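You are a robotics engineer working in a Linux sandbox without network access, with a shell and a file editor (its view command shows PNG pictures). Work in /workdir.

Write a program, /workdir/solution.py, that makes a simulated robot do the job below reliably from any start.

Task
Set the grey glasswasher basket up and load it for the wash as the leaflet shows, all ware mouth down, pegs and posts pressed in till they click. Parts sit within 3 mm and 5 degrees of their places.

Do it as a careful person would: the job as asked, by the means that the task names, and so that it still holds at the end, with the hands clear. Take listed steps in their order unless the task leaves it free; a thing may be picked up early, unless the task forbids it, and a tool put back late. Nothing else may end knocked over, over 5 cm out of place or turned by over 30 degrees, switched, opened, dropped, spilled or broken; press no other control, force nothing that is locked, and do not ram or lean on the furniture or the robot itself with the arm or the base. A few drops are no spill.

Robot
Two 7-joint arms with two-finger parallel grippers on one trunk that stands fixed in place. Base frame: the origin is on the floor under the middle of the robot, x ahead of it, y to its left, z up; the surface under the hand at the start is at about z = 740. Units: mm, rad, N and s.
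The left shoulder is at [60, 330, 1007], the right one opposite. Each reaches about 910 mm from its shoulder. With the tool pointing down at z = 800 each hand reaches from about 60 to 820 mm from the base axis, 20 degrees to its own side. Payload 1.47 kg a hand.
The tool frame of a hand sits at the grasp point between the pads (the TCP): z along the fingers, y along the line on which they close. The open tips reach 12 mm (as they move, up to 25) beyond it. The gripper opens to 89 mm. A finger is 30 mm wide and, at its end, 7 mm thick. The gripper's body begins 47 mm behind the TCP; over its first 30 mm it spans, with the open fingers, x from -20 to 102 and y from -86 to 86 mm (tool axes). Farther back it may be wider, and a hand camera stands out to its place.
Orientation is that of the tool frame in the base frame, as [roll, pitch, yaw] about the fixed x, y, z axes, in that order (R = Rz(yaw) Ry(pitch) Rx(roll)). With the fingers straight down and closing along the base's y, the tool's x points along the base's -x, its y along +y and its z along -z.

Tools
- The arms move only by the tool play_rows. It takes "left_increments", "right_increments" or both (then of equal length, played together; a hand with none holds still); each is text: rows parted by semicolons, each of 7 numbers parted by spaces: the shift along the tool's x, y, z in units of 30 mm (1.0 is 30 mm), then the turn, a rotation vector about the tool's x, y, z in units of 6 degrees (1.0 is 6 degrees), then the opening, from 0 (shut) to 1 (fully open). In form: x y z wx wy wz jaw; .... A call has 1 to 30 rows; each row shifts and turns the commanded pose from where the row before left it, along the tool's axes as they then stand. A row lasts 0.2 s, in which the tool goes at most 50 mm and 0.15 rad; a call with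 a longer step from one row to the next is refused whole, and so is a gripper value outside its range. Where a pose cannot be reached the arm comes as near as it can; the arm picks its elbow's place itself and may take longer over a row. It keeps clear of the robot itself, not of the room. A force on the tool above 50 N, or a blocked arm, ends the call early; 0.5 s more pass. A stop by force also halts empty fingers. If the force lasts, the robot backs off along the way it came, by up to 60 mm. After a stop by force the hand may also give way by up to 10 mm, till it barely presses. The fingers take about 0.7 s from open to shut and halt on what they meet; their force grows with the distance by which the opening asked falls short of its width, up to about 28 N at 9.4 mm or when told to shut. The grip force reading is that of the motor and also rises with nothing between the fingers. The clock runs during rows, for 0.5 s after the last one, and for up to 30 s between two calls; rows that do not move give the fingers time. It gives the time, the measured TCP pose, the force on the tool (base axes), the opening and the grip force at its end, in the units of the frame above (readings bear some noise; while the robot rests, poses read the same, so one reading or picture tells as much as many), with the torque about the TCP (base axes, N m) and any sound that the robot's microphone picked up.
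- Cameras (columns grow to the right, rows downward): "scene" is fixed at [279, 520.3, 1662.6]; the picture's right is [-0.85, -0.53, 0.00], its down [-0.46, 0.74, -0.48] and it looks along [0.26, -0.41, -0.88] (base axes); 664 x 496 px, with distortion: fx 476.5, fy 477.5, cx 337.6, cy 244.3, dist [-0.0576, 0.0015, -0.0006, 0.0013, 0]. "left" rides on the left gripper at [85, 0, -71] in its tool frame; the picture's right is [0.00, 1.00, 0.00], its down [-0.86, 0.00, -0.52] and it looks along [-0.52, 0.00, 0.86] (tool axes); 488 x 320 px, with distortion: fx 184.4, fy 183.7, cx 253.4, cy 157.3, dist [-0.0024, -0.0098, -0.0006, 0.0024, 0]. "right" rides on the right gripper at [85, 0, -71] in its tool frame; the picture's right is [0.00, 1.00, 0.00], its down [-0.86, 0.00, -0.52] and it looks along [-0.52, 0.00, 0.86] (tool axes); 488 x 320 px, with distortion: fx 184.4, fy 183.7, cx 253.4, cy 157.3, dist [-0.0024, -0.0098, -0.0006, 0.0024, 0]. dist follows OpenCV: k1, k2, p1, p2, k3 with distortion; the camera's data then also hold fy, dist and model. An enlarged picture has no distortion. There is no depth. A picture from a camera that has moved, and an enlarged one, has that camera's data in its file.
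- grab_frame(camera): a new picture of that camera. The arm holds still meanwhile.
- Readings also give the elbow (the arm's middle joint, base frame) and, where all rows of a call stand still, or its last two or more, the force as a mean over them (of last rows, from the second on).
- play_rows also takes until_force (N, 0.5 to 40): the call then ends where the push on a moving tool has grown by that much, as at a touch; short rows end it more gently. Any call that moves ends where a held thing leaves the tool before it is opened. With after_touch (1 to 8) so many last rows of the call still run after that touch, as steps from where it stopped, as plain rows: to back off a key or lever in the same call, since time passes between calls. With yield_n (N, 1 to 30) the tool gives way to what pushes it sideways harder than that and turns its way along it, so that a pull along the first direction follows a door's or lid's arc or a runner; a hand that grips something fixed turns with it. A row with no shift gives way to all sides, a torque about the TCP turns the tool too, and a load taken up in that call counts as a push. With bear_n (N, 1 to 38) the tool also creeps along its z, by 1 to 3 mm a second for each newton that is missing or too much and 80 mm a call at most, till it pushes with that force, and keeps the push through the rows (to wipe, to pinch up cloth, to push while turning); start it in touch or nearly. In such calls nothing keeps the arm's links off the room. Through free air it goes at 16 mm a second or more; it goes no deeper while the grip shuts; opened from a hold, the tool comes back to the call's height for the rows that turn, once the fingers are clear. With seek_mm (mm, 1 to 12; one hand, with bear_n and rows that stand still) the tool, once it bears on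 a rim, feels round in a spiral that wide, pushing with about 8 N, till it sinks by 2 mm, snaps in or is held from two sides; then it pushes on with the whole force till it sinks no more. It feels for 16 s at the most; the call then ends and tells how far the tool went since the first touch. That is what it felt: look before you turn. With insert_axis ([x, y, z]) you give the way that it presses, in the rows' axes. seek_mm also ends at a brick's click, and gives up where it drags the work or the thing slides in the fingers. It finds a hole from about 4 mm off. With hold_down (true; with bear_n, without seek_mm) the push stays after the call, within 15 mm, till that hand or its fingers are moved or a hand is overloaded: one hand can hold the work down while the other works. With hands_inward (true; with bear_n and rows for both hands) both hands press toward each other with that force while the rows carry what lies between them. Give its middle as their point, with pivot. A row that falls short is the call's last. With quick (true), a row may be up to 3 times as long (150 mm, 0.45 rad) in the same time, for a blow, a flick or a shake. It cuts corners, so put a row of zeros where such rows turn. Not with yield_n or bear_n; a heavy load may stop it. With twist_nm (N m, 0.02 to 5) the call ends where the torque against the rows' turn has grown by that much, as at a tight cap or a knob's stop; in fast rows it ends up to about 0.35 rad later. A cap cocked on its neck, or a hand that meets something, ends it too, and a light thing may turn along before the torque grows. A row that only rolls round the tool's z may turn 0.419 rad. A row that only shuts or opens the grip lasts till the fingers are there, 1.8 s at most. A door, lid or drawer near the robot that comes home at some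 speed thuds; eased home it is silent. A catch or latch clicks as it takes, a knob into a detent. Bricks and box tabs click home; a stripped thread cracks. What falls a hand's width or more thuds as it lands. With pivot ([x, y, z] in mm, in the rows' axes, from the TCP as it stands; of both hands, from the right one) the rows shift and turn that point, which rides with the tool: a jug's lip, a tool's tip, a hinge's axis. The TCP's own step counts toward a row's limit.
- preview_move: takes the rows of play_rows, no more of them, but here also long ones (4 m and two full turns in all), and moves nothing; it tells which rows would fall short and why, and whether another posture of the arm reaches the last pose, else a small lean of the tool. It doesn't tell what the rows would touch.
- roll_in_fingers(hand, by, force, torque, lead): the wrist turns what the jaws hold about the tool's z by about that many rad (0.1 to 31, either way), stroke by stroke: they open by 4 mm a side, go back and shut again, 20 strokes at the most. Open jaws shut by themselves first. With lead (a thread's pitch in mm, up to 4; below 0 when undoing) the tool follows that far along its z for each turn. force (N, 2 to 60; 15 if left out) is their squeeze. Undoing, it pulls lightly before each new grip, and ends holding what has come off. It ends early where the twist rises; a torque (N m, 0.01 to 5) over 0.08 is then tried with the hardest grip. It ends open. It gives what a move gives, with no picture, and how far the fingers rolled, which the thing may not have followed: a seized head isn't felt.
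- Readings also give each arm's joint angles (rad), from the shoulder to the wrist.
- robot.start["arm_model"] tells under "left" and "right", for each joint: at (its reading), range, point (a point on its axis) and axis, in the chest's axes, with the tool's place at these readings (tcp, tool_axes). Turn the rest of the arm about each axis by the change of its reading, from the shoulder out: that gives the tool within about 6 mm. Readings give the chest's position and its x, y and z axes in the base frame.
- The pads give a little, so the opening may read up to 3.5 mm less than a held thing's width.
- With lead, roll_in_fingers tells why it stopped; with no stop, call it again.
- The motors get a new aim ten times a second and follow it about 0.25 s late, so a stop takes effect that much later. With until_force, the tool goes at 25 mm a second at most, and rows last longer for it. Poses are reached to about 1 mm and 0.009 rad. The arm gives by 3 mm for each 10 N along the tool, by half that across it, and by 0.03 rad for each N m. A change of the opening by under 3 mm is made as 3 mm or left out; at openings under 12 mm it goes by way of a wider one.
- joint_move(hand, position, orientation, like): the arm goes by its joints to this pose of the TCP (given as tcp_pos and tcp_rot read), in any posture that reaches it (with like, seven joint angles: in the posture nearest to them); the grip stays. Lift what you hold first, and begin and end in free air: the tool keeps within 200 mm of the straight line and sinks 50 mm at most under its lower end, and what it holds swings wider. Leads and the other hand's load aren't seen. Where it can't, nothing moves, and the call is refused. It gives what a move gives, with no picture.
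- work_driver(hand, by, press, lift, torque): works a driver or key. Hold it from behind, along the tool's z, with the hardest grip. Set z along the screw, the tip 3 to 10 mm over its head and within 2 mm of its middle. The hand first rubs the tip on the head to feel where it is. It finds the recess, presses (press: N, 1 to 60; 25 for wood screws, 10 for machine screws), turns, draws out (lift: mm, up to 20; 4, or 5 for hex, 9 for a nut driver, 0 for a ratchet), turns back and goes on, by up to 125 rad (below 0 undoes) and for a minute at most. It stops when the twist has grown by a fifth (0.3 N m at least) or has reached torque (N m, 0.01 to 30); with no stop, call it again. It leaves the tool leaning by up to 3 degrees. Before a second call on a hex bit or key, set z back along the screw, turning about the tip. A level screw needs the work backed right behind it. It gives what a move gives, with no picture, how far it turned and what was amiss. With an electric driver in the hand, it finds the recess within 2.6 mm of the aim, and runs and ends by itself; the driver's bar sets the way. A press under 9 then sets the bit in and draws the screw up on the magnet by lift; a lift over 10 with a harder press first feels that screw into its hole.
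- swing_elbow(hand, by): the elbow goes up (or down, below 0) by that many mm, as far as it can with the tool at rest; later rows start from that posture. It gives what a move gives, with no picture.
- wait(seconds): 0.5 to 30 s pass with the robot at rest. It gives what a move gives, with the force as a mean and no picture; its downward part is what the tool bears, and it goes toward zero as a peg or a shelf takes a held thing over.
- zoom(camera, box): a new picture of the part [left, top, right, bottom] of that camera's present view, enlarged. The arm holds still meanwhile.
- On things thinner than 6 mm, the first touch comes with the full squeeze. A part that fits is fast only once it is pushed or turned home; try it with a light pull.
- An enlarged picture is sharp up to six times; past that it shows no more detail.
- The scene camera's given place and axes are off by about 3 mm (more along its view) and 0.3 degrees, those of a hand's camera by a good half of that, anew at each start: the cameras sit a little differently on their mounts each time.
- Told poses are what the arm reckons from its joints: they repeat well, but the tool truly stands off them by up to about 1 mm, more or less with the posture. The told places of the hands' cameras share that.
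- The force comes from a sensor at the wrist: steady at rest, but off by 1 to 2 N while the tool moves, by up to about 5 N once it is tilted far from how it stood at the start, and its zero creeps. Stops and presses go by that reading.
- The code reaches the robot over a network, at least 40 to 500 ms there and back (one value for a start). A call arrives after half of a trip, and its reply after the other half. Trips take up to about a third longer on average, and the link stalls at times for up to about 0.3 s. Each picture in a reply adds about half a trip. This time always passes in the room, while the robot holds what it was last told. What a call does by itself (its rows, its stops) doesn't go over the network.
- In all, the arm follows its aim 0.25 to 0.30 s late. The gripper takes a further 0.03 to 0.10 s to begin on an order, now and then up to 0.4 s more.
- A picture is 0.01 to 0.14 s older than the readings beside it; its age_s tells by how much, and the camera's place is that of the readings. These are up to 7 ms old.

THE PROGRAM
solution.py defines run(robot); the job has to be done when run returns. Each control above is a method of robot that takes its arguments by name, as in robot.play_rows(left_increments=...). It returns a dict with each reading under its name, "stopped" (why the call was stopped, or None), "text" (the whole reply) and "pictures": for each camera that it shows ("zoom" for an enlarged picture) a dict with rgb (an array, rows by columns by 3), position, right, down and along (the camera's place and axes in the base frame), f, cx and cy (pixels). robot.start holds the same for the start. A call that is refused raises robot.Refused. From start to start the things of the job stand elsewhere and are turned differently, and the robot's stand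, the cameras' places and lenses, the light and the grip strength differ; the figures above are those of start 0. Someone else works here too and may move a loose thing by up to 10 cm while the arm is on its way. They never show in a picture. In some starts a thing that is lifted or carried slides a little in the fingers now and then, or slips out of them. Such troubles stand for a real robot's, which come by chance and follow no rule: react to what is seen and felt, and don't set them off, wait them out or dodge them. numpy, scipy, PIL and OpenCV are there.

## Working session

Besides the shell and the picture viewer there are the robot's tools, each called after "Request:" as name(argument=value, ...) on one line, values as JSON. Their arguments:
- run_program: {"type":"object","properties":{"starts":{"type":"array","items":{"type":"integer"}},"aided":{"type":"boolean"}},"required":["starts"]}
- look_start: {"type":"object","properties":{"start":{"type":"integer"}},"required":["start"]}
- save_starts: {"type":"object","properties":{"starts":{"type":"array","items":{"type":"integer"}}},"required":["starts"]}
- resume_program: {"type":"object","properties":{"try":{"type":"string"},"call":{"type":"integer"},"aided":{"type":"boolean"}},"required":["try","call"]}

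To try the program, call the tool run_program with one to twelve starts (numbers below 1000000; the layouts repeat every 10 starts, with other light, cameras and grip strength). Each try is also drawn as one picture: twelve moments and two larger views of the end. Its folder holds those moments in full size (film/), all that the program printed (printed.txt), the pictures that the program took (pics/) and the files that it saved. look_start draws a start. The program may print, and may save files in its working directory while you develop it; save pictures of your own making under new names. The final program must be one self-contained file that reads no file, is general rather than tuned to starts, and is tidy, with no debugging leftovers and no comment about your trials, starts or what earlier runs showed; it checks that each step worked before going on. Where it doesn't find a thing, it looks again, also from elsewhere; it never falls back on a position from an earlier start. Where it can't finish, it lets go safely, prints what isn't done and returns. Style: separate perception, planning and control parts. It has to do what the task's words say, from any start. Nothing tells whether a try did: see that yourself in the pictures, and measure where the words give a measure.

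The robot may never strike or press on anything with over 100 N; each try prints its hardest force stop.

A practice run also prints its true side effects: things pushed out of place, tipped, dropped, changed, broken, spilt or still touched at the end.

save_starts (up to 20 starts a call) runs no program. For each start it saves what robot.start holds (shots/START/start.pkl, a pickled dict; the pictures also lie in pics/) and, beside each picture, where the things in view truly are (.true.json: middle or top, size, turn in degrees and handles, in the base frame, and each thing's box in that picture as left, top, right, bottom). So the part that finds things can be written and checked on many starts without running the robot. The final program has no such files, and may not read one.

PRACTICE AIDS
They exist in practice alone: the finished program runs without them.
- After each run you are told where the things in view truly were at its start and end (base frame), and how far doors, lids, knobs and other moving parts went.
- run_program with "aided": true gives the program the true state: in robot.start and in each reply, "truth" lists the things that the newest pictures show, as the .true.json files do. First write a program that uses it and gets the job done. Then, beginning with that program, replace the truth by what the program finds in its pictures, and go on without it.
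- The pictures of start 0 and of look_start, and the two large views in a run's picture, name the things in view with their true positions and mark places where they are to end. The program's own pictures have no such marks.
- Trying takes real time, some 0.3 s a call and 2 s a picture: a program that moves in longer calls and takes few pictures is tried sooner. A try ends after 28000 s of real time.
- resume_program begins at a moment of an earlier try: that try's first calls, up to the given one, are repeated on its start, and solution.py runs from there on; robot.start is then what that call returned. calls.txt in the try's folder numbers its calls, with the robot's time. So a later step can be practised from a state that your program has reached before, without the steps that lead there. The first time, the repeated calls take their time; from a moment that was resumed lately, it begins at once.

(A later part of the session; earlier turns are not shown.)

```bash
cd /workdir; sed -n 1,260p src/65_skills.py
```

```text
# =============================================================================
# Control: looking and moving about the table
# =============================================================================

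PARTS_SIDE = [(-130, 40), (-130, -180), (-130, -400), (130, -400), (170, -180), (170, 40)]
WARE_SIDE = [(60, 200), (60, 360), (-110, 360), (-110, 200)]


def from_direction(wanted, weight=2.0):
    """The cost of a line of sight that should be this one."""
    return lambda direction: weight * angle_between(direction, wanted) ** 2


def across(views, target, angle=45 * DEG):
    """The cost of a line of sight that should cross those of the given views, and come from above."""
    def cost(direction):
        crossing = sum((angle_between(direction, target - view.eye) - angle) ** 2 for view in views)
        return 4 * crossing + 0.7 * angle_between(direction, -Z) ** 2
    return cost


def around(point, reach):
    return np.add(point[0], (-reach, reach)), np.add(point[1], (-reach, reach))


class Scout:
    """Moves the arms about the table and keeps the scene up to date."""

    def __init__(self, rig, scene):
        self.rig, self.scene = rig, scene

    def other_arm(self, arm):
        """The solids of the other arm and of what it holds."""
        other = self.rig.other(arm)
        return other.solids + (other.load.solids if other.held else [])

    def route(self, arm, goal):
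        router = Router(arm.chain, arm.joints, arm.opening, arm.held, self.scene.solids(), self.other_arm(arm))
        poses = router.plan(arm.aim, goal, self.scene.table)
        return poses if poses and (self.rig.other(arm).parked or not arm.would_meet_itself(poses)) else None

    def travel(self, arm, goal):
        poses = self.route(arm, goal)
        if poses is None:
            raise Blocked(f"there is no free way for the {arm.side} hand")
        arm.follow(poses)

    def park(self, arm):
        """Bring an arm to its rest, and into its usual posture if it has strayed from that."""
        if not arm.parked:
            self.travel(arm, arm.rest)
        shoulder, upper_arm, forearm = arm.joints[[0, 2, 4]]
        usual = abs(shoulder) < 1 and -0.45 < upper_arm < 1.1 and abs(forearm) < 1
        if arm.twisted or not (usual or arm.held):
            arm.change_posture(arm.rest)

    def make_way(self, arm):
        """Park the other arm, and an empty one too if it has to untwist."""
        self.park(self.rig.other(arm))
        if arm.twisted and not arm.held:
            self.park(arm)

    def spread(self, arm):
        """Open a hand fully, after lifting it if it has no room for that."""
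        if room(arm.pose, FULL_OPENING, self.scene.solids(), 22) < 22:
            self.travel(arm, within_reach(arm.chain, shifted(arm.aim, Z * 70)))
        arm.set_jaw(FULL_OPENING)

    def free_arm(self, point):
        """The empty hand that is nearer to the point."""
        return min(self.rig.arms, key=lambda arm: (bool(arm.held), np.linalg.norm(arm.chain.shoulder - point)))

    def go_to_view(self, arm, points, distance, direction_cost, without=None, keep_clear=()):
        """Bring a hand's camera to where it sees the points; tells whether that could be done."""
        screens = [solid for solid in self.scene.solids(without)[1:] + self.rig.other(arm).solids
                   if solid.distance(points).min() < distance]
        barred = []
        while len(barred) < 4:
            pose = plan_view(arm.chain, arm.pose, arm.opening, self.scene.solids(), [*self.other_arm(arm), *keep_clear],
                             points, distance, direction_cost, screens, barred)
            if pose is None:
                break
            poses = self.route(arm, pose)
            if poses:
                arm.follow(poses)
                return True
            barred.append(pose)
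        return False

    def close_views(self, points, margin, distance, without=None, count=2):
        """Enlarged views of the points from different sides, and from new ones after each miss there."""
        arm, misses = self.free_arm(points.mean(0)), self.scene.misses_at(points.mean(0))
        first = turn(Z * 2.1 * misses) @ (0.5 if misses else 0.3, 0, -1)
        self.make_way(arm)
        self.spread(arm)
        views = []
        for _ in range(count):
            cost = across(views, points.mean(0)) if views else from_direction(first)
            if self.go_to_view(arm, points, distance, cost, without):
                arm.calibrate()
                views.append(arm.look(points, margin))
        if not views:
            raise Trouble("no view could be had")
        return views

    def sweep(self, spots):
        """Whole pictures from high over the given spots of the table."""
        views = []
        for spot in spots:
            arm = self.free_arm(spot)
            self.make_way(arm)
            self.spread(arm)
            if self.go_to_view(arm, spot[None], 340, from_direction(-Z, 4)):
                arm.calibrate()
                views.append(arm.look())
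        return views

    # --- The basket ---

    def find_basket(self):
        """Find the basket with no guess but the table's height."""
        for spot in ((580, 50), (560, 250), (560, -150), (700, 50)):
            views = self.sweep([np.array([*spot, TABLE_GUESS])])
            if views:
                basket = match_marks(BASKET, views, np.add(spot[0], (-170, 170)), np.add(spot[1], (-250, 250)),
                                     TABLE_GUESS + BASKET_HEIGHT + np.arange(-24, 25, 8), np.arange(-30, 31, 2) * DEG)
                if self.measure_basket(basket, views, 0.45) and self.check_basket():
                    return
        raise Trouble("the basket is not to be seen")

    def basket_views(self):
        return self.close_views(carry(self.scene.basket.pose, BASKET.marks[0][::20]), 20, 290)

    def check_basket(self):
        """Measure the basket from close by; tells whether it is about where it was thought to be."""
        return self.measure_basket(self.scene.basket, self.basket_views(), 0.6)

    def measure_basket(self, basket, views, least_score):
        for reaches in ((9, 7, 5, 4), (3, 2, 1.2, 0.8)):
            load = [place.thing.at(basket.pose) for place in self.scene.places if place.thing]
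            basket = fit(basket, views, LEVEL, reaches=reaches, blockers=solids_of(load + self.scene.loose))
        if basket.score > least_score:
            self.scene.basket = basket
        return basket.score > least_score

    # --- Loose things ---

    def survey(self, kinds, attempt=0):
        """Look over the table for these kinds; later attempts look farther afield and from elsewhere."""
        scene = self.scene
        own_side, other_side = (WARE_SIDE, PARTS_SIDE) if kinds[0] in WARE else (PARTS_SIDE, WARE_SIDE)
        offsets = np.add(own_side + other_side * (attempt > 0), [(0, 0), (-45, 60), (45, -60)][attempt % 3])
        views = self.sweep([scene.basket.pose[:3, 3] + (x, y, -BASKET_HEIGHT) for x, y in offsets])
        area = scene.span((-250, 340), (-560, 560) if attempt else (130, 520) if kinds[0] in WARE else (-560, 135))
        if not scene.fixtures and own_side is PARTS_SIDE:
            scene.fixtures = find_leaflet(views, *scene.span((130, 400), (-450, 350)), scene.table)
            scene.fixtures += find_canisters(views, *scene.span((-100, 300), (-680, -460)), scene.table)
        self.note(kinds, views, *area, anyhow=attempt > 0)

    def look_round(self, thing):
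        """Look for a thing near where it was last known to be."""
        scene = self.scene
        scene.forget([thing])
        spot = np.array([*thing.middle[:2], scene.table + 30])
        reach = 190 if thing.kind in DIVIDERS else 135
        views = self.close_views(spot[None], reach + 15, 300, count=3)
        self.note([thing.kind], views, *around(spot, reach), anyhow=True)

    def note(self, kinds, views, xs, ys, anyhow):
        """Replace what is known of these kinds in an area by what the views show."""
        scene = self.scene
        former = [thing for thing in scene.loose if thing.kind in kinds
                  and xs[0] < thing.middle[0] < xs[1] and ys[0] < thing.middle[1] < ys[1]]
        scene.forget([thing for thing in former if not (thing.kind in DIVIDERS and thing.upright and thing.score > SURE
                                                        and support(thing, views, scene.solids(thing)[1:]) > GLIMPSED)])
        for kind in kinds:
            if scene.missing(kind):
                dividers = [thing for thing in scene.loose if thing.kind in DIVIDERS]
                if kind.stem and dividers and scene.holder is None:
                    scene.holder = holder_under(dividers, views, scene.table)
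                scene.loose += self.search(kind, views, xs, ys, anyhow)
        large = [thing for thing in scene.loose if not thing.kind.stem]
        for thing in large:
            if thing.kind in kinds:
                screens = scene.solids(thing)[1:] + solids_of(other for other in large if other is not thing)
                thing.score = max(thing.score, support(thing, views, screens))

    def search(self, kind, views, xs, ys, anyhow=False):
        """Things of a kind in an area, as they are wont to lie, or else anyhow."""
        scene, table = self.scene, self.scene.table
        others = scene.placed + [thing for thing in scene.loose if not thing.kind.stem and proven(thing)]
        blockers = solids_of(others + [scene.basket]) + (scene.holder.solids[1:] if scene.holder else [])
        if kind in DIVIDERS:
            found = find_dividers(kind, views, xs, ys, table + HOLDER_HEIGHT + DIVIDER_HEIGHT)
            found = [thing for thing in found if clearance(thing.middle, [scene.inside]) > 0]
            if anyhow:
                sure = [thing for thing in found if thing.score > PLAIN]
                found += find_fallen_dividers(kind, views, xs, ys, (table + 2, table + 130), blockers + solids_of(sure),
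                                              solids_of(others + sure) + scene.fixtures)
            twins = solids_of(thing for thing in others if thing.kind is kind)
            found = without_overlaps(thing for thing in found if clearance(thing.middle, twins) > 13)
            return found[:scene.missing(kind)]
        tries = (16 if kind is POST else 5) + 3 * scene.missing(kind)
        taken = blockers + scene.fixtures
        if kind in WARE:
            found = find_round(kind, views, xs, ys, [table + TRAY_HEIGHT + kind.height / 2], Z[None], UPRIGHT, tries,
                               blockers, taken + [scene.inside])
        else:
            heights = table + np.r_[kind.radius + np.array([0, 7, 15]), [50] * (kind is POST)]
            found = find_round(kind, views, xs, ys, heights, LYING_OR_STANDING, LOOSE, tries, blockers,
                               taken + [scene.inside])
            found = [best_of([thing, refit_spigot(thing, views, blockers)]) if 0.5 < thing.score < 0.9 else thing
                     for thing in found]
        if anyhow:
            heights = table + np.arange(0.9 * kind.radius, 2 * kind.radius + 85, 0.6 * kind.radius)
            found += find_round(kind, views, xs, ys, heights, ANY_DIRECTION, LOOSE, tries, blockers,
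                                taken + solids_of(thing for thing in found if thing.score > PLAIN))
        if kind is POST:
            for thing in found:
                thing.score *= min(1.0, darker_share(thing, views, blockers) / 0.8)
        return without_overlaps(filter(scene.admits, found))

    def inspect(self, hint):
        """Look closely at a thing; returns it as it is now, or None if it is not there, and the views."""
        scene, kind = self.scene, hint.kind
        views = self.close_views(hint.skin(25), 50 if kind.stem else 15, 200 if kind.stem else 250, hint)
        scene.forget([hint])
        if kind.stem:
            self.note_neighbours(hint, views)
        frame, reaches = hint.pose[:3, :3], (7, 5, 3, 2, 1.2, 0.8)
        blockers = [solid for solid in scene.solids()[1:] if solid.distance(hint.middle) > 0]
        if kind.stem:
            seen = refit_spigot(fit(hint, views, LOOSE, frame, reaches, blockers), views, blockers)
            seen = laid_flat(seen, views, scene.floor_under(seen.middle), blockers)
        else:
            freedom = (20, 20, 1, 0.002, 0.002, 0.2) if hint.upright else LOOSE
            seen = refit_divider(steady_fit(hint, views, freedom, LOOSE, frame, reaches, blockers), views, blockers)
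            seen = right_way_up(seen, views, blockers) if kind in DIVIDERS and not seen.upright else seen
        if proven(seen) and (kind in DIVIDERS or scene.admits(seen)):
            scene.loose.append(seen)
        rivals = [thing for thing in scene.loose
                  if thing.kind is kind and np.linalg.norm(thing.middle - hint.middle) < 18 and proven(thing)]
        best = best_of(rivals)
        scene.forget([thing for thing in rivals if thing is not best])
        return best, views

    def note_neighbours(self, hint, views):
        """Measure the holder and the small parts that the views show whole."""
        scene = self.scene

        def in_sight(thing):
            return min(view.sees(thing.corners).mean() for view in views) > 0.7

        near = [thing for thing in scene.loose if thing.kind.stem and in_sight(thing)]
        if scene.holder and clearance(hint.middle, scene.holder.solids[1:]) < 45:
            scene.holder = fit(scene.holder, views, (1.5, 1.5, 0.1, 1e-4, 1e-4, 0.005), reaches=(3, 2, 1.2, 0.8),
                               blockers=solids_of(near + [hint]))
        found = [thing for kind in PEGS + [POST] if scene.missing(kind)
                 for thing in self.search(kind, views, *around(hint.middle, 60)) if proven(thing) and in_sight(thing)]
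        scene.forget([thing for thing in scene.loose if thing.kind.stem and (
```

```bash
cd /workdir; sed -n 260,530p src/65_skills.py
```

```text
        scene.forget([thing for thing in scene.loose if thing.kind.stem and (
            thing in near and thing.score < PLAIN or clearance(thing.middle, solids_of(found)) < 0)])
        scene.loose += found

    def locate(self, kind):
        """A loose thing of this kind, seen from close by, and the views that show it."""
        scene = self.scene
        for attempt in range(4):
            for _ in range(8):
                hint = max((thing for thing in scene.loose if thing.kind is kind), key=scene.promise, default=None)
                if hint is None or scene.promise(hint) < (0.6, 0.5, 0.3, -np.inf)[attempt]:
                    break
                thing, views = self.inspect(hint)
                if thing:
                    return thing, views
                scene.misses.append(hint.middle)
                if hint.score > (PLAIN if kind.stem else SURE):
                    self.look_round(hint)
            if attempt < 3:
                self.survey([kind], attempt)
        raise Lost(f"no {kind.name} is to be found")


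# =============================================================================
# Control: handling things
# =============================================================================

class Handler:
    """Picks things up, passes them between the hands and seats them."""

    def __init__(self, rig, scene, scout):
        self.rig, self.scene, self.scout = rig, scene, scout

    @contextmanager
    def venture(self, tool):
        """Remembers the tool pose if the step goes wrong, so that another is tried next."""
        try:
            yield
        except Trouble:
            self.scene.failed_tools.append(tool)
            raise

    def take(self, arm, thing, tool, grasp):
        """Feel the way in to a grasp and close the hand; tells whether the thing is between the fingers."""
        arm.settle(backed(tool, 30))
        if arm.feel(30 * tool[:3, 2], 4) > 27:
            arm.set_jaw(0)
            if max(0 if grasp.rough else grasp.width - 5, EMPTY_GRIP) < arm.opening < grasp.width + 2.5:
                pose = inverse(arm.pose) @ tool @ inverse(grasp.tool)
                arm.held = Thing(thing.kind, pose, 0 if grasp.rough else thing.score)
                return True
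            arm.set_jaw(grasp.opening)
        arm.move(backed(tool, APPROACH))
        return False

    def best_pick(self, scene, thing, place):
        """The cost, the grasp and the arm for picking a thing up; the grasp is None if there is no way."""
        plans = [(*plan_pick(arm.chain, self.rig.other(arm).chain, scene, thing, place), arm) for arm in self.rig.arms]
        return min(plans, key=lambda plan: plan[0])

    def grab(self, thing, views, grasp, arm, solids):
        """Go to a thing among the given solids, see that it is still there, and close the hand on it."""
        self.scout.make_way(arm)
        arm.set_jaw(grasp.opening)
        with self.venture(grasp.on(thing)):
            self.scout.travel(arm, backed(grasp.on(thing), APPROACH))
            view = arm.look(thing.corners, 8)
            freedom = (2, 2, 2, 0.03, 0.03, 0.03) if thing.kind.stem else (2, 2, 0.5, 0.002, 0.002, 0.01)
            seen = fit(thing, views + [view], freedom, reaches=(2.5, 1.5, 1), blockers=solids[1:])
            if support(seen, [view], solids[1:]) < GLIMPSED:
                raise Astray("is no longer where it was", thing)
            if not self.take(arm, seen, grasp.on(seen), grasp):
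                raise Astray("did not come between the fingers", thing)

    def pick(self, thing, views, grasp, arm):
        self.grab(thing, views, grasp, arm, self.scene.solids(thing))
        self.scene.forget([thing] + self.scene.shadows_of(thing))
        if thing.upright and clearance(thing.middle, [self.scene.inside]) > 0:
            self.scene.vacated.append(arm.load)
        arm.feel(Z * 24, 20, 4)

    def check_load(self, arm, views):
        """Measure how the thing sits in the fingers."""
        load = find_in_hand(arm.load, arm.pose, views, self.scene.solids()[1:])
        if load is None:
            arm.check_grip()
            raise Trouble(f"the {arm.held.kind.name} can't be made out in the hand")
        arm.held = load.at(inverse(arm.pose))

    def hand_over(self, giver, pose, grasp):
        taker, kind = self.rig.other(giver), giver.held.kind
        self.scout.park(taker)
        with self.venture(pose @ grasp.tool):
            self.scout.travel(giver, pose @ giver.grasp.tool)
            taker.set_jaw(grasp.opening)
            self.scout.travel(taker, backed(pose @ grasp.tool, APPROACH))
            self.check_load(giver, [arm.look(giver.load.corners, 12) for arm in (giver, taker)])
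            tool = nearest_twin(giver.load, pose) @ grasp.tool
            if least_gap(carry(tool, finger_points(round(grasp.width))), giver.solids, 3) < 0:
                raise Trouble(f"the {kind.name} has shifted in the fingers")
            if not self.take(taker, giver.load, tool, grasp):
                raise Trouble(f"the {kind.name} could not be taken over")
        giver.held = None
        giver.set_jaw(max(giver.opening, 2 * kind.radius if kind.stem else 0) + 12)
        giver.move(backed(giver.aim, APPROACH))
        self.check_load(taker, [arm.look(taker.load.corners, 12) for arm in (giver, taker)])
        self.scout.park(giver)

    def lay_down(self, arm):
        """Put the held thing on a free spot."""
        tool = plan_lay_down(arm.chain, self.scene, arm.load, arm.grasp)
        if tool is None:
            raise Trouble("there is no free spot")
        self.scout.park(self.rig.other(arm))
        with self.venture(tool):
            self.scout.travel(arm, shifted(tool, Z * 35))
            arm.settle(shifted(tool, Z * 30))
            if arm.feel(-Z * 37, 3) < 20:
                self.scene.misses.append(arm.held.at(tool).middle)
                arm.move(shifted(tool, Z * 35))
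                raise Trouble("the spot is not free")
        self.scene.loose.append(Thing(arm.held.kind, arm.load.pose, 1.0))
        self.let_go(arm)

    def leave(self, arm):
        """For want of a free spot, lower the held thing where it is till it rests."""
        arm.feel(-Z * (arm.load.corners[:, 2].min() - self.scene.table + 3), 3, 4)
        self.let_go(arm)

    def let_go(self, arm):
        arm.held = None
        arm.set_jaw(arm.opening + 10)
        arm.move(within_reach(arm.chain, shifted(arm.aim, Z * APPROACH)))

    # --- At the basket ---

    def registered(self, views, load=()):
        """The views, made to agree with the basket as far as they show it; one at least has to."""
        scene = self.scene
        if not sum(register(view, scene.basket, solids_of([*scene.placed, *load])) for view in views):
            raise Astray("is not where it was", scene.basket)
        return views

    def height_left(self, arm, place):
        return arm.load.pose[2, 3] - self.scene.seat(place)[2, 3]

    def seating_tool(self, arm, place):
        """The tool pose that puts the held thing on its seat."""
        return nearest_twin(Thing(place.kind, self.scene.seat(place)), arm.load.pose) @ arm.grasp.tool

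    def hover(self, arm, place, tool):
        """Hold the thing over its seat, clear of the basket's load; returns the arms that can watch it."""
        scout, watcher = self.scout, self.rig.other(arm)
        seated = arm.held.at(tool)
        rise = max(place.entry + 20, self.scene.skyline + 10 - seated.corners[:, 2].min())
        scout.park(watcher)
        scout.travel(arm, within_reach(arm.chain, shifted(tool, Z * rise)))
        watcher.set_jaw(FULL_OPENING)
        watching = scout.go_to_view(watcher, seated.skin(25) + Z * (place.entry + 14), 200 if place.kind.stem else 280,
                                    side_view(seated, tool), keep_clear=arm.solids_at(tool))
        return [arm, watcher] if watching else [arm]

    def line_up(self, arm, place, lookers):
        """Measure the held thing against the basket, and bring it close over its seat."""
        mouth = self.scene.seat(place)[:3, 3] + Z * place.entry / 2
        for _ in range(4):
            points = np.vstack([arm.load.corners, mouth])
            self.check_load(arm, self.registered([looker.look(points, 22) for looker in lookers], [arm.load]))
            tool = self.seating_tool(arm, place)
            if pose_gap(tool, arm.pose)[1] > 0.12 or room(tool, arm.opening, self.scene.solids(place), 2) < -1:
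                raise Trouble(f"the {place.kind.name} has shifted in the fingers")
            aside = np.abs(arm.held.at(tool).corners - arm.load.corners)[:, :2].max()
            if aside < 0.8 and self.height_left(arm, place) < place.entry + 22:
                break
            arm.settle(shifted(tool, Z * (place.entry + 8)))

    def lower(self, arm, place, short_by):
        """Lower the thing by feel, trying a little to each side where it catches; tells whether it got down."""
        for aside in (0 * X, 1.3 * X, -2.6 * X, 1.3 * (X + Y), -2.6 * Y):
            if aside.any():
                arm.play([shifted(arm.aim, arm.load.pose[:3, :3] @ aside + Z * 2.5)])
            arm.feel(-Z * (self.height_left(arm, place) - short_by), 5)
            if self.height_left(arm, place) < max(short_by, 0) + 2:
                return True
        return False

    def insert(self, arm, place):
        """Bring the lined-up thing down on its seat; tells whether it went in."""
        if place.kind in DIVIDERS:
            # An end that catches on its guide would turn the divider in the fingers with hardly any force.
            arm.feel(-Z * (self.height_left(arm, place) - place.entry - 2), 5)
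            arm.ease_down(self.height_left(arm, place) - BASKET_DEPTH + 6)
            return self.lower(arm, place, -2)
        if place.kind in WARE:
            if not self.lower(arm, place, 3):
                return False
            arm.settle(self.seating_tool(arm, place))
            return True
        arm.feel(-Z * (self.height_left(arm, place) + 3), 5)
        if self.height_left(arm, place) < place.entry + 2:
            arm.press(self.height_left(arm, place) + 1.5, 30)
        return self.height_left(arm, place) < place.entry - 4

    def seat(self, arm, place, tool):
        """Put the held thing in its place, and measure how it sits."""
        scene, clicks = self.scene, self.rig.clicks
        with self.venture(tool):
            lookers = self.hover(arm, place, tool)
            self.line_up(arm, place, lookers)
            if not self.insert(arm, place):
                arm.feel(Z * (place.entry + 10 - self.height_left(arm, place)), 25, 4)
                raise Trouble("it did not go in")
        seated = arm.load
        place.thing = Thing(place.kind, inverse(scene.basket.pose) @ seated.pose)
        place.clicked = bool(place.kind.stem) and self.rig.clicks > clicks
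        self.let_go(arm)
        self.measure(place, self.registered([looker.look(seated.corners, 22) for looker in lookers]))
        self.scout.park(self.rig.other(arm))

    def mend(self, place):
        """Look again at a thing that sits badly; press it home, or lift it out for another try."""
        scene = self.scene
        views = self.scout.close_views(place.thing.at(scene.basket.pose).corners, 45, 230, place, count=3)
        self.measure(place, self.registered(views))
        if place.done:
            return
        seated, thing = place.thing, place.thing.at(scene.basket.pose)
        place.thing, place.tries, place.leeway = None, place.tries + 1, min(place.leeway + 0.3, MOST_LEEWAY)
        if thing.score < GLIMPSED:
            raise Astray("is not in its place", thing)
        _, grasp, arm = self.best_pick(scene, thing, place)
        place.thing = seated
        if grasp is None:
            raise Trouble("it sits badly and can't be taken out")
        if place.kind.stem and place.tries % 3 and np.linalg.norm((seated.pose - place.pose)[:2, 3]) < 2.5:
            return self.press_home(arm, place, grasp.on(thing)[:3, :3])
        self.grab(thing, views, grasp, arm, scene.solids(place))
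        place.thing = None
        arm.feel(Z * (place.entry + 10), 25, 4)

    def press_home(self, arm, place, axes):
        """Press on the top of a peg or post with the shut fingers."""
        top = carry(self.scene.basket.pose @ place.thing.pose, Z * place.kind.height)
        tool, clicks = make_pose(top + Z * 10 - axes[:, 2] * tip_reach(0), axes), self.rig.clicks
        self.scout.make_way(arm)
        arm.set_jaw(0)
        self.scout.travel(arm, shifted(tool, Z * 10))
        arm.settle(tool)
        arm.feel(-Z * 16, 4)
        arm.press(place.entry + 2, 39)
        place.clicked = self.rig.clicks > clicks
        if place.clicked:
            place.thing = Thing(place.kind, place.pose)
        arm.move(within_reach(arm.chain, shifted(arm.aim, Z * APPROACH)))

    def measure(self, place, views):
        """Measure how a thing sits in the basket."""
        scene, kind = self.scene, place.kind
        thing, blockers = place.thing.at(scene.basket.pose), scene.solids(place)[1:]
        reaches = (6, 4, 3, 2, 1.2, 0.8)
        if kind in WARE:
            standing = Thing(kind, shifted(scene.seat(place), (thing.middle - scene.seat(place)[:3, 3]) * (1, 1, 0)))
            seen = fit_on_floor(standing, views, reaches, blockers)
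        else:
            freedom = (5, 5, 5, 0.004, 0.004, 0.1) if kind.stem else (0.2, 3, 0.5, 0.03, 0.005, 0.03)
            seen = fit(thing, views, freedom, thing.pose[:3, :3], reaches, blockers)
            anew = refit_divider(seen, views, blockers) if seen.score < PLAIN else seen
            seen = anew if anew.score > seen.score + CLEARLY else seen
        place.thing = seen.at(inverse(scene.basket.pose))
```

```bash
cd /workdir; cat src/20_things.py; cat dev/e14.py; cat dev/replay.py; cat dev/e11.py
```

```text
# =============================================================================
# The things of the job and the gripper
# =============================================================================

@dataclass(eq=False)
class Kind:
    """The shape of a thing in its own frame, whose z points up once it is in place."""
    name: str
    colour: str
    solids: list
    pieces: list = field(default_factory=list)  # convex corner sets that make the silhouette
    marks: tuple = None                         # points on flat edges, and their outward directions
    profile: np.ndarray = None                  # z and radius of a round body, from the foot up
    stem: tuple = None                          # length and radius of the spigot under it
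    slots: np.ndarray = None                    # points in the slots of a divider
    glint: float = 0.0                          # how wide a patch of mirrored light may hide its colour

    @property
    def radius(self):
        return self.profile[:, 1].max()

    @property
    def height(self):
        return self.profile[-1, 0]

    def radius_at(self, z):
        return np.interp(z, *self.profile.T)


@dataclass(eq=False)
class Thing:
    kind: Kind
    pose: np.ndarray
    score: float = 0.0

    @property
    def axis(self):
        return self.pose[:3, 2]

    @property
    def upright(self):
        return self.axis[2] > 0.995

    @property
    def middle(self):
        return carry(self.pose, self.kind.solids[0].pose[:3, 3])

    @property
    def solids(self):
        return [solid.at(self.pose) for solid in self.kind.solids]

    @property
    def corners(self):
        return np.vstack([solid.corners() for solid in self.solids])

    def skin(self, spacing):
        return np.vstack([solid.skin(spacing) for solid in self.solids])

    def at(self, frame):
        return Thing(self.kind, frame @ self.pose, self.score)


def solids_of(things):
    return [solid for thing in things for solid in thing.solids]


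def revolved(profile):
    return np.vstack([circle(radius, 40, z) for z, radius in profile])


def spigot_part(name, colour, profile, length, radius):
    """A peg or post; its origin is the middle of the shoulder."""
    stem = [(-length, radius - 1.5), (1.5 - length, radius), (0, radius)]
    solids = [Solid.rod(0, 0, (0, profile[-1][0]), profile[0][1]), Solid.rod(0, 0, (-length, 0), radius)]
    return Kind(name, colour, solids, [revolved(profile), revolved(stem)],
                profile=np.array(profile, float), stem=(length, radius))


def ware(name, colour, height):
    """A tumbler, mouth down; its origin is the middle of the mouth."""
    profile = [(0, 29), (height - 5, 23.4), (height, 21.6)]
    levels = np.linspace(0, height, 4)
    solids = [Solid.rod(0, 0, levels[[k, k + 1]], np.interp(levels[k], *np.transpose(profile))) for k in (1, 0, 2)]
    return Kind(name, colour, solids, [revolved(profile)], profile=np.array(profile, float), glint=18.0)


def divider(name, colour, length, slot_x, slot_z):
    """A divider along its x; its origin is the middle of the upper edge."""
    plate = Solid.box((-length / 2, length / 2), (-1.5, 1.5), (-DIVIDER_HEIGHT, 0))
    slots = lattice((-slot_x, slot_x), [0], slot_z + np.array([-5, 0, 5]))
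    return Kind(name, colour, [plate], [plate.corners()], slots=slots)


def ring_marks(x, y, z, radius, outward=1):
    directions = circle(1, 32)
    return directions * radius + (x, y, z), directions * outward


def line_marks(start, end, outward, spacing=4.0):
    count = int(np.linalg.norm(np.subtract(end, start)) / spacing)
    return np.linspace(start, end, count), np.tile(np.array(outward, float), (count, 1))


def joined(marks):
    return tuple(np.vstack(column) for column in zip(*marks))


TABLE_GUESS = 740.0
SAFE_HEIGHT = 135.0     # over the table: clear of all that stands on it but the leaflet
CARRYING_HEIGHT = 104.0
TRAY_HEIGHT = 4.0
DIVIDER_HEIGHT = 46.0
BASKET_HEIGHT = 50.0
BASKET_DEPTH = 42.0
POST_SOCKETS = [(115.0, 121.0), (115.0, -121.0), (-115.0, 121.0), (-115.0, -121.0)]
PEG_SOCKETS = [(70.0, 123.6), (0.0, 123.6), (-70.0, 123.6)]


def basket_kind():
    """The basket; its origin is the middle of the rim, the peg sockets lie towards +y."""
    depth = (-BASKET_HEIGHT, 0)
    solids = [Solid.box((-110, 110), (-116, 116), (-BASKET_HEIGHT, -BASKET_DEPTH))]
    marks = []
    for side in (-1, 1):
        solids += [Solid.box((side * 105, side * 110), (-116, 116), depth),
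                   Solid.box((-110, 110), (side * 111, side * 116), depth)]
        solids += [Solid.box((side * 99.5, side * 105), (y - 6, y + 6), depth) for y in (-37, 37)]      # the guides
        solids += [Solid.box((x - 6, x + 6), (side * 105.5, side * 111), depth) for x in (-35, 35)]
        for offset, outward in ((0, -side), (5.1, side)):
            x, y = side * (105 + offset), side * (111 + offset)
            marks += [line_marks((x, -102, 0), (x, 102, 0), outward * X),
                      line_marks((-96, y, 0), (96, y, 0), outward * Y)]
    for sockets, outer, bore, chamfer in ((POST_SOCKETS, 11.9, 6.2, 2.0), (PEG_SOCKETS, 8.3, 4.2, 1.5)):
        for x, y in sockets:
            solids.append(Solid.rod(x, y, depth, outer))
            marks += [ring_marks(x, y, 0, outer), ring_marks(x, y, -chamfer, bore, -1)]
    return Kind("basket", "light", solids, marks=joined(marks))


FLOOR_GIVE = 1.5        # fingertips may come this much nearer to a floor than to anything else
HOLDER_HEIGHT = 8.0
HOLDER_POST_CUPS = [(-57.3, y) for y in (-87.0, -29.0, 29.0, 87.0)]
HOLDER_PEG_CUPS = [(-115.5, y) for y in (-58.0, 0.0, 58.0)]


def holder_kind():
    """The board the parts come on; its origin lies on the plate under the nearest divider."""
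    solids = [Solid.box((-145, 175), (-119, 119), (-HOLDER_HEIGHT, -FLOOR_GIVE))]
    solids += [Solid.box((x - 6, x + 6), (y - 8, y + 8), (0, 13)) for x in (0, 50, 100, 150) for y in (-79, 79)]
    marks = []
    for cups, outer, bore, top in ((HOLDER_POST_CUPS, 10.8, 6.8, 15.5), (HOLDER_PEG_CUPS, 7.9, 4.8, 12.5)):
        for x, y in cups:
            solids.append(Solid.rod(x, y, (0, top), outer))
            marks += [ring_marks(x, y, top, outer), ring_marks(x, y, top - 1, bore, -1)]
    return Kind("holder", "light", solids, marks=joined(marks))


BASKET = basket_kind()
HOLDER = holder_kind()
LONG_DIVIDER = divider("long divider", "blue", 221, 37, -10)
CROSS_DIVIDER = divider("cross divider", "yellow", 209, 35, -36)
DIVIDERS = [LONG_DIVIDER, CROSS_DIVIDER]
PEGS = [spigot_part(f"{colour} peg", colour, [(0, 9), (17.5, 9), (22, 5.5)], 12, 3.85)
        for colour in ("red", "green", "orange")]
POST = spigot_part("post", "dark", [(0, 11), (51, 11), (56, 7.7)], 14, 5.85)
WARE = [ware("red beaker", "red", 76), ware("green glass", "green", 80), ware("amber glass", "orange", 74)]

LEAFLET_LEAN = 18 * DEG
CANISTER_HEIGHT = 108.0

PAD_HALF_WIDTH = 16.0
FULL_OPENING = 88.9
APPROACH = 55.0
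REST = np.array([520.0, 470.0, 980.0])      # where the left hand waits; the right one waits opposite
CAMERA_PLACE = np.array([85.0, 0.0, -71.0])
CAMERA_AXIS = np.array([-0.518, 0.0, 0.855])


def tip_reach(opening):
    """How far the fingertips stand beyond the TCP; they swing on links 55 mm long."""
    return np.sqrt(55.0 ** 2 - (opening / 2 - 9) ** 2) - 29.9


def finger_solids(opening):
    """Pad, rib and knuckle of both fingers, in the tool frame."""
    tip, face = tip_reach(opening), opening / 2
    sizes = ((PAD_HALF_WIDTH, 6.5, 42, 0), (8.5, 13, 42, 6), (14.5, 17, 54, 40))
    return [Solid.box((-half, half), (side * face, side * (face + thick)), (tip - back, tip - front))
            for half, thick, back, front in sizes for side in (-1, 1)]


def body_solids(opening):
    """Finger links, housing, camera and wrist, in the tool frame."""
    tip, face = tip_reach(opening), opening / 2
    links = [Solid.box((-14.5, 14.5), (side * (face + 8), side * (face + reach)), (tip - back, tip - front))
             for reach, back, front in ((30, 66, 48), (42, 100, 58)) for side in (-1, 1)]
    return links + [Solid.box((-32, 32), (-54, 54), (-150, -47)), Solid.box((-58, -30), (-22, 22), (-122, -82)),
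                    Solid.box((30, 88), (-8, 8), (-130, -102)), Solid.box((-45, 45), (-45, 45), (-290, -150))]


CAMERA_SOLID = Solid.box((72, 109), (-16, 16), (-102, -65))


def hand_solids(tool, opening):
    """The whole hand at a tool pose; its camera comes last."""
    return [solid.at(tool) for solid in finger_solids(opening) + body_solids(opening) + [CAMERA_SOLID]]


def open_fingers_kind():
    """The outline of the open fingers as their own camera sees it, laid into the planes of the pads."""
    edges = (((-10, 10.35), (12, 10.35), (0, 1)), ((-14.5, 6), (-14.5, -20), (-1, 0)),
             ((25.15, -4), (25.15, -15), (1, 0)), ((19.2, 5.4), (23.5, 0.4), (0.76, 0.65)))
    marks = [line_marks((*start, side * FULL_OPENING / 2), (*end, side * FULL_OPENING / 2), (*outward, 0), 0.7)
             for start, end, outward in edges for side in (-1, 1)]
    return Kind("fingers", "dark", [Solid.box((-1, 1), (-1, 1), (-1, 1))], marks=joined(marks))


OPEN_FINGERS = Thing(open_fingers_kind(), make_pose(axes=turn(X * np.pi / 2)))


from replay import *
import re
for s in sys.argv[1:]:
    r=Run('031_start'+s); st=r.states(); n=0; sh=[]
    for line in open(r.root+'log.txt'):
        m=re.match(r'\[ *\d+ #(\d+)\] +find_in_hand r(\d+)',line)
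        if not m: continue
        c,k=map(int,m.groups()); sc=r.un(st[max(q for q in st if q<c)][0]); a,kw,res=r.args(k); g,tool,vs,bl=a; B=solids_of(sc.placed+[g])
        for i,v in enumerate(vs):
            raw=r.view(v.n); n+=1
            F=[fit(Thing(BASKET,shifted(sc.basket.pose,raw.axes[0]*dx+raw.axes[1]*dy)),[raw],(2, 2, 0.7, 1e-5, 1e-5, 1e-5), raw.axes.T, (3, 2, 1.2, 0.8),B) for dx,dy in((0,0),(3,0),(-3,0),(0,3),(0,-3))]
            b=best_of(F); d=lambda t:(t.pose-sc.basket.pose)[:3,3]; sh.append((np.linalg.norm(d(b)),b.score))
            if np.linalg.norm((b.pose-F[0].pose)[:3,3])>1 or b.score<0.6: print(s,'r%d v%d'%(k,v.n),i,g.kind.name,d(F[0]),'%.2f'%F[0].score,'->',d(b),'%.2f'%b.score,'hand %.2f'%(res.score if res else 0),flush=True)
    print(s,n,'shift pct',np.percentile(sh,[5,50,90,100],axis=0).T.ravel(),flush=True)
from off import *
KINDS={k.name:k for k in [BASKET,HOLDER,LONG_DIVIDER,CROSS_DIVIDER,POST]+PEGS+WARE}
class Run:
    def __init__(s,name):
        s.root='/workdir/runs/%s/'%name; s.start=pickle.load(open(s.root+'start.pkl','rb'))
        try: s.rec=pickle.load(open(s.root+'rec.pkl','rb'))[0]
        except Exception: s.rec=None
        s.chains={k:Chain(s.start,k) for k in('left','right')}; s.cache={}
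    def view(s,n,eye=None):
        d=pickle.load(open(s.root+'v/%d.pkl'%n,'rb')); v=View.__new__(View); v.__dict__.update(d)
        v.rgb=v.rgb.astype(np.float32); v.blockers=[Solid(*b) for b in v.blockers]; v._images={}
        if eye is not None: v.eye=eye
        return v
    def un(s,x):
        if isinstance(x,list): return [s.un(y) for y in x]
        if isinstance(x,tuple):
            t=x[0]
            if t=='T': return Thing(KINDS[x[1]],x[2],x[3])
            if t=='S': return Solid(*x[1:])
            if t=='V': return s.view(x[1],x[2])
            if t=='K': return KINDS.get(x[1])
            if t=='G': return Grasp(*x[1:])
            if t=='C': return s.chains[x[1]]
            if t=='P': return x
            if t=='Sc':
                sc=Scene(); sc.basket,sc.holder,sc.fixtures,sc.loose=map(s.un,x[1:5])
                for p,t in zip(sc.places,x[5]): p.thing=s.un(t)
                if len(x)>6: sc.vacated,sc.misses,sc.failed_tools=s.un(x[7]),x[8],x[9]
                return sc
        return x
    def args(s,k):
        name,a,kw,r=s.rec[k]; a=s.un(a); sc=next((x for x in a if isinstance(x,Scene)),None)
        for i,x in enumerate(a):
            if isinstance(x,tuple) and x[0]=='P': a[i]=next(p for p in sc.places if p.name==x[1])
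            if sc and isinstance(x,Thing):
                a[i]=next((t for t in sc.loose if np.allclose(t.pose,x.pose)),x)
        return a,{q:s.un(w) for q,w in kw.items()},s.un(r)
    def call(s,k):
        a,kw,r=s.args(k); return getattr(sol_all,s.rec[k][0])(*a,**kw)
    def states(s): return pickle.load(open(s.root+'states.pkl','rb'))
from replay import *
import sys,time
def moved(sc,d):
    M=make_pose((*d,0))
    sc.basket=sc.basket.at(M); sc.holder=sc.holder and sc.holder.at(M); sc.fixtures=[f.at(M) for f in sc.fixtures]; sc.loose=[t.at(M) for t in sc.loose]
    return sc
s=int(sys.argv[1]); kinds={'d':DIVIDERS,'w':WARE,'p':PEGS+[POST]}[sys.argv[2]]
r=Run('021_start%d'%s); st=r.states(); k=min(st); R,L=r.chains['right'],r.chains['left']
for bx,by in eval(sys.argv[3]):
    sc=r.un(st[k][0]); sc.loose=[t for t in sc.loose if t.score>0.85 or t.kind is not POST and t.score>0.55]
    moved(sc,np.array([bx,by])-sc.basket.pose[:2,3]); out=[]; t0=time.time()
    for p in sc.places:
        ts=sorted([t for t in sc.loose if t.kind is p.kind],key=lambda t:-t.score)
        if p.kind in kinds:
            res=[]
            for t in ts*(1+(p.kind in DIVIDERS)):
                c,g,a,b=min([(*plan_pick(a,b,sc,t,p),a,b) for a,b in((R,L),(L,R))],key=lambda x:x[0])
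                res.append('%.1f%s'%(c,'RL'[a is L]))
                if np.isfinite(c):
                    sc.forget([t]); res[-1]+='l%.0fs%.0f'%(abs(g.lean)/DEG,a.slack(g.on(t))) if c>1 else ''
                    if plan_place(a,sc,p,g)[1] is None:
                        h=plan_handover(a,b,sc,p,g); res[-1]+='+H' if h else '+NOH'
                        if h and len(sys.argv)>4: print(desc(Thing(p.kind,h[0])),[( (h[0]@x.tool)[:3,3].round(0),(h[0]@x.tool)[:3,2].round(2),(h[0]@x.tool)[:3,0].round(2)) for x in (g,h[1])])
                    break
                sc.misses.append(t.middle)
            out.append('/'.join(res))
        else: sc.forget(ts[:1])
        p.thing=Thing(p.kind,p.pose)
    print(s,bx,by,' '.join(out),'%.0fs'%(time.time()-t0),flush=True)
```

```bash
cd /workdir; sed -n 1,330p src/50_planning.py
```

```text
# =============================================================================
# Planning: the scene, grasps, views and routes
# =============================================================================

MOST_LEEWAY = 2.9       # just under the task's 3 mm


@dataclass(eq=False)
class Place:
    """Where the leaflet wants a thing."""
    name: str
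    kind: Kind
    pose: np.ndarray        # in the basket's frame
    entry: float            # how far over its seat the thing is free of the basket
    thing: Thing = None     # what has been put there, in the basket's frame
    clicked: bool = False
    tries: int = 0
    leeway: float = 2.0     # how far off the thing may seem and still be left as it is

    @property
    def error(self):
        """By what distance and angle the thing is off."""
        target = Thing(self.kind, nearest_twin(Thing(self.kind, self.pose), self.thing.pose))
        return float(np.linalg.norm(target.middle - self.thing.middle)), pose_gap(target.pose, self.thing.pose)[1]

    @property
    def done(self):
        if self.clicked or self.thing is None or self.thing.score < GLIMPSED:
            return self.clicked
        distance, angle = self.error
        if self.kind.stem:
            return distance < 1.5 and self.tries > 1
        return distance < self.leeway and angle < 4 * DEG


def leaflet_places():
    """The places in the order of the leaflet's steps."""
    places = [Place(f"{name} long divider", LONG_DIVIDER, make_pose((x, 0, 4), turn(Z * np.pi / 2)), 42)
              for name, x in (("far", 35), ("near", -35))]
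    places += [Place(f"{name} cross divider", CROSS_DIVIDER, make_pose((0, y, 4)), 46)
               for name, y in (("left", 37), ("right", -37))]
    places += [Place(kind.name, kind, make_pose((x, y, 0)), 12) for kind, (x, y) in zip(PEGS, PEG_SOCKETS)]
    places += [Place(f"{name} {kind.name}", kind, make_pose((x, y, -BASKET_DEPTH)), 46)
               for kind, x in zip(WARE, (70, 0, -70)) for name, y in (("right", -74), ("middle", 0), ("left", 74))]
    places += [Place(f"{name} post", POST, make_pose((x, y, 0)), 14)
               for name, (x, y) in zip(("far left", "far right", "near left", "near right"), POST_SOCKETS)]
    return places


class Scene:
    """What is known of the table and the things on it."""

    def __init__(self):
        self.basket = None
        self.holder = None
        self.fixtures = []      # solids of the leaflet and other bystanders
        self.loose = []
        self.places = leaflet_places()
        self.vacated = []       # things as they stood before they were picked up
        self.misses = []        # spots where a look or a grasp came to nothing
        self.failed_tools = []  # tool poses at which a step went wrong

    @property
    def table(self):
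        return self.basket.pose[2, 3] - BASKET_HEIGHT if self.basket else TABLE_GUESS

    @property
    def placed(self):
        return [place.thing.at(self.basket.pose) for place in self.places if place.thing]

    @property
    def inside(self):
        """The space in and over the basket."""
        return Solid.box((-114, 114), (-120, 120), (-BASKET_HEIGHT, 60)).at(self.basket.pose)

    @property
    def skyline(self):
        """The height of the basket with its load."""
        return max(solid.top for solid in solids_of([self.basket] + self.placed))

    def floor_under(self, point):
        on_holder = self.holder and self.holder.solids[0].distance(np.array([*point[:2], self.table + 3])) < 0
        return self.table + HOLDER_HEIGHT * bool(on_holder)

    def admits(self, thing):
        """Whether a round thing could truly be there, and not in the table, the basket or its load."""
        radii = spine(thing.kind)[1]
        gaps = clearance(core(thing), solids_of([self.basket] + self.placed)) - radii
        return gaps.min() > -5.5 and (core(thing)[:, 2] - radii).min() > self.table - 8

    def seat(self, place):
        return self.basket.pose @ place.pose

    def missing(self, kind):
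        return sum(place.kind is kind and not place.thing for place in self.places)

    def next_place(self, kind):
        return next((place for place in self.places if place.kind is kind and not place.thing), None)

    def place_under(self, thing):
        """The empty place into which the thing may have fallen."""
        place = self.next_place(thing.kind)
        return place if place and np.linalg.norm((self.seat(place) - thing.pose)[:2, 3]) < 12 else None

    def forget(self, things):
        self.loose = [thing for thing in self.loose if thing not in things]

    def shadows_of(self, thing):
        """The doubtful posts that may be no more than the shade of a divider."""
        return [other for other in self.loose if thing.kind in DIVIDERS and other.kind is POST
                and other.score < PLAIN and clearance(other.middle, thing.solids) < 30]

    def misses_at(self, point):
        return sum(np.linalg.norm(spot - point) < 25 for spot in self.misses)

    def promise(self, thing):
        """How well worth while it is to go for this thing; ware that has fallen on the basket comes first."""
        urgent = thing.kind in WARE and proven(thing) and clearance(thing.middle, [self.inside]) < 20
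        return thing.score + 0.45 * urgent - 0.3 * self.misses_at(thing.middle)

    def risk(self, tool):
        """The extra cost of a tool pose that is like those at which a step went wrong."""
        near = [other for other in self.failed_tools if np.linalg.norm((other - tool)[:3, 3]) < 8]
        return 2 * sum(pose_gap(other, tool)[1] < 0.4 for other in near)

    def variant(self, without=(), finished=False):
        """The scene as it would be without some loose things, or with all places filled."""
        scene = copy.copy(self)
        scene.forget(without)
        if finished:
            scene.places = [replace(place, thing=Thing(place.kind, place.pose)) for place in self.places]
        return scene

    def span(self, xs, ys):
        """Ranges of x and y, given relative to the basket."""
        return np.add(xs, self.basket.pose[0, 3]), np.add(ys, self.basket.pose[1, 3])

    def solids(self, without=None):
        """Everything that a hand may run into, or that may hide something."""
        if self.basket is None:
            return []
        things = [self.basket] + [self.holder] * (self.holder is not None)
        things += [thing for thing in self.loose if thing.score > SURE or proven(thing)]
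        things += [place.thing.at(self.basket.pose) for place in self.places if place.thing and place is not without]
        top = Solid.box((0, 1500), (-1500, 1500), (self.table - 60, self.table - FLOOR_GIVE))
        return [top] + self.fixtures + [solid for thing in things if thing is not without for solid in thing.solids]


def cheapest(options, extra_cost):
    """The least total cost among (cost, option) pairs, and its option; extra costs are never negative."""
    best = (np.inf, None)
    for cost, option in sorted(options, key=lambda pair: pair[0]):
        if cost >= best[0]:
            break
        cost += extra_cost(option)
        if cost < best[0]:
            best = (cost, option)
    return best


def shortfall(value, wanted, least):
    """No cost at the wanted value, a cost of one at the least that will do, and no way below it."""
    return np.inf if value < least else max(0.0, (wanted - value) / (wanted - least))


# --- Room for the hand -------------------------------------------------------

@lru_cache(maxsize=None)
def finger_points(opening):
    return np.vstack([solid.skin(4.5) for solid in finger_solids(opening)])


@lru_cache(maxsize=None)
def body_points(opening):
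    return np.vstack([solid.skin(16) for solid in body_solids(opening) + [CAMERA_SOLID]])


def least_gap(points, solids, enough):
    """The least distance of the points from the solids, as far as it is less than enough."""
    middle, radius = bounding_ball(points)
    for solid in near_line(solids, middle, middle, radius + enough):
        enough = min(enough, solid.distance(points).min())
    return enough


def room(tool, opening, solids, enough=20.0, margin=5.0):
    """The gap that the hand leaves; its body counts as thicker than it is by the margin."""
    opening = round(opening)
    gap = least_gap(carry(tool, finger_points(opening)), solids, enough)
    return gap if gap < 0 else least_gap(carry(tool, body_points(opening)), solids, gap + margin) - margin


def link_room(chain, joints, solids, enough):
    """The gap that the arm leaves between its shoulder and its wrist."""
    return least_gap(chain.link_points(joints), solids, enough + Chain.LINK_RADIUS) - Chain.LINK_RADIUS


def backed(tool, distance):
    return shifted(tool, -distance * tool[:3, 2])


def stretch_cost(chain, tool):
    """Prefers a bent arm; the last millimetres of its reach come dear."""
    slack = chain.slack(tool)
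    return 0.04 * max(0.0, 15 - slack) + 4 * shortfall(slack, 0, -Chain.RESERVE)


def reach_cost(chain, tool, other_arm=()):
    """What it costs the arm to hold the tool so, beside the solids of the other arm."""
    cost = stretch_cost(chain, tool)
    joints = chain.posture(tool) if np.isfinite(cost) else None
    if joints is None:
        return np.inf
    if other_arm:
        cost += shortfall(link_room(chain, joints, other_arm, 45), 45, 12)
    return cost + 0.04 * joints[6] ** 2 + 0.05 * joints[4] ** 2 + max(0.0, 0.6 - joints[5])


def lean_cost(tool):
    """Prefers a hand that points down and closes level."""
    return 1.5 * np.arccos(np.clip(-tool[2, 2], -1, 1)) ** 2 + 6 * tool[2, 1] ** 2


# --- Grasps ------------------------------------------------------------------

@dataclass(eq=False)
class Grasp:
    tool: np.ndarray        # the tool's pose in the thing's frame
    width: float
    cost: float
    play: float = 12.0      # by how much the jaws open wider
    rough: bool = False     # whether the thing turns as the jaws close
    lean: float = 0.0       # by how much a divider is tipped as it lays itself against the pads

    @property
    def opening(self):
        return min(self.width + self.play, FULL_OPENING)

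    def spun(self, angle):
        return replace(self, tool=make_pose(axes=turn(Z * angle)) @ self.tool)

    def on(self, thing):
        """The tool's pose for taking the thing so."""
        return thing.pose @ make_pose(-10 * Z, turn(X * self.lean)) @ make_pose(10 * Z) @ self.tool


def top_grasps(kind):
    """Grasps from above, as fit for putting the thing in its place."""
    if kind.profile is None:
        half = kind.solids[0].half[0]
        return [Grasp(make_pose((along, 0, -depth), pointing_down(0, pitch * DEG)) @ make_pose(-Z * tip_reach(3)), 3.0,
                      (along / 70) ** 2 + (pitch / 30) ** 2 + size / 2 + (20 - depth) / 20, 16.0, lean=lean * DEG)
                for along in np.linspace(20 - half, half - 20, 7) for pitch in (0, -12, 12, -24, 24)
                for size, depth in ((0, 20), (3, 15), (6, 12), (10, 10), (16, 10)) for lean in {-size, size}]
    grasps = []
    for cover, cost in {22: ((17, 0), (13, 0.4)), 56: ((28, 0), (20, 0.4))}.get(kind.height, ((24, 0), (17, 0.5))):
        width = 2 * kind.radius_at(kind.height - cover)
        for pitch in np.array([0, -12, 12, -24, 24, -36, 36]) * DEG:
            tool = make_pose(Z * (kind.height - cover), pointing_down(0, pitch))
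            tool = tool @ make_pose((-8 * np.sin(pitch), 0, -tip_reach(width)))
            grasps += [Grasp(tool, width, cost + 2 * pitch ** 2 + extra, play) for play, extra in ((12, 0), (7, 0.5))]
    return grasps


def side_grasps(kind):
    """Grasps across a round thing that lies on its side, near its foot where that may be."""
    grasps = []
    for pitch, sense in itertools.product(np.arange(-60, 61, 15) * DEG, (1, -1)):
        axes = np.column_stack([sense * Z, sense * Y, -X]) @ turn(Y * pitch)
        for on_stem in ([False, True] if kind.stem and abs(pitch) < 20 * DEG else [False]):
            width = 2 * (kind.stem[1] if on_stem else kind.radius)
            pad = lattice(np.linspace(-14.5, 14.5, 30), [0], tip_reach(width) - np.arange(37)) @ axes.T
            for depth in {3.5, kind.radius * 0.55, min(kind.radius - 3, 14)}:
                offset = -depth - pad[:, 0].min()
                touching = pad[np.abs(pad[:, 0] + offset) < 0.8, 2]
                foot = -kind.stem[0] + 1.5 if on_stem else 0
                if on_stem:
                    shifts = [-3.5 - pad[np.abs(pad[:, 0] + offset) < kind.radius, 2].max()]
                else:
                    shifts = np.r_[7, np.arange(14, kind.height + 15, 8)] - touching.max()
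                for shift in shifts:
                    ends = np.clip([touching.min() + shift, touching.max() + shift], foot, kind.height - 4)
                    cost = 0.8 * shortfall(np.ptp(ends), min(kind.height / 3, 16), 5.5) + max(0, 6 - depth) / 5
                    cost += (0.02 * max(0, abs(ends.mean() - 0.4 * kind.height) - 12)) ** 2 + 0.15 * (sense < 0)
                    if np.isfinite(cost):
                        across = width if on_stem else 2 * kind.radius_at(ends[0])
                        grasps += [Grasp(make_pose((offset, 0, shift), axes), across, cost + extra, play)
                                   for play, extra in ((13, 0), (6, 0.5))]
    return grasps


def end_grasps(kind):
    """Grasps of a peg or post by its two ends, which leave the hand free to lean."""
    if not kind.stem:
        return []
    width = kind.height + kind.stem[0]
    return [Grasp(make_pose(Z * (kind.height - width / 2), np.column_stack([-sense * Y, sense * Z, -X]))
                  @ make_pose((aside, 0, 4.5 - tip_reach(width))), width, 0.8 + extra, play)
            for aside in (0, -10, 10) for sense in (1, -1) for play, extra in ((12, 0), (6, 0.5))]


def edge_grasps(alongs):
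    """Grasps of a divider by its two long edges, at these distances from its middle."""
    level, grasps = make_pose(-Z * DIVIDER_HEIGHT / 2, np.column_stack([X, -Z, Y])), []
    for along, depth, roll, spin in lattice(alongs, (9, 4, 1.5, -0.7), (0, -14, 14, -28, 28), (0, np.pi)):
        width = DIVIDER_HEIGHT * np.cos(roll * DEG) + 3 * abs(np.sin(roll * DEG))
        sink = depth + DIVIDER_HEIGHT / 2 * abs(np.sin(roll * DEG)) - tip_reach(width)
        tool = level @ make_pose(X * along, turn(X * roll * DEG) @ turn(Z * spin)) @ make_pose(Z * sink)
        cost = (along / 50) ** 2 + (9 - depth) / 10 + (roll / 18) ** 2
        grasps += [Grasp(tool, width, cost + extra, play) for play, extra in ((12, 0), (6, 0.5))]
    return grasps


def rough_grasps(thing):
    """Grasps askew of a peg or post that lies; they serve only to move it out of a tight spot."""
    kind, grasps = thing.kind, []
    pad = lattice(np.linspace(-14.5, 14.5, 30), [0], tip_reach(2 * kind.radius) - np.arange(37))
    for yaw, pitch in lattice(np.arange(0, 360, 15), np.arange(-54, 55, 6)) * DEG:
        level, lean = make_pose(thing.middle, pointing_down(yaw)), turn(Y * pitch)
        between_jaws, leaning = carry(inverse(level) @ thing.pose, np.vstack(kind.pieces))[:, 1], pad @ lean.T
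        width, middle = np.ptp(between_jaws), (between_jaws.min() + between_jaws.max()) / 2
        sink = kind.radius - 2 - leaning[:, 2].max()
        touching = leaning[np.abs(leaning[:, 2] + sink) < 0.8, 0]
        askew = np.sin(2 * angle_between(thing.axis, level[:3, 1])) ** 2
        for share, play in lattice((0.5, 0.25, 0.75), (10, 4)):
            tool = level @ make_pose((-touching.min() - share * np.ptp(touching), middle, sink), lean)
            grasps.append(Grasp(inverse(thing.pose) @ tool, width, askew + abs(2 * share - 1) + 2 / play, play, True))
    return grasps
```

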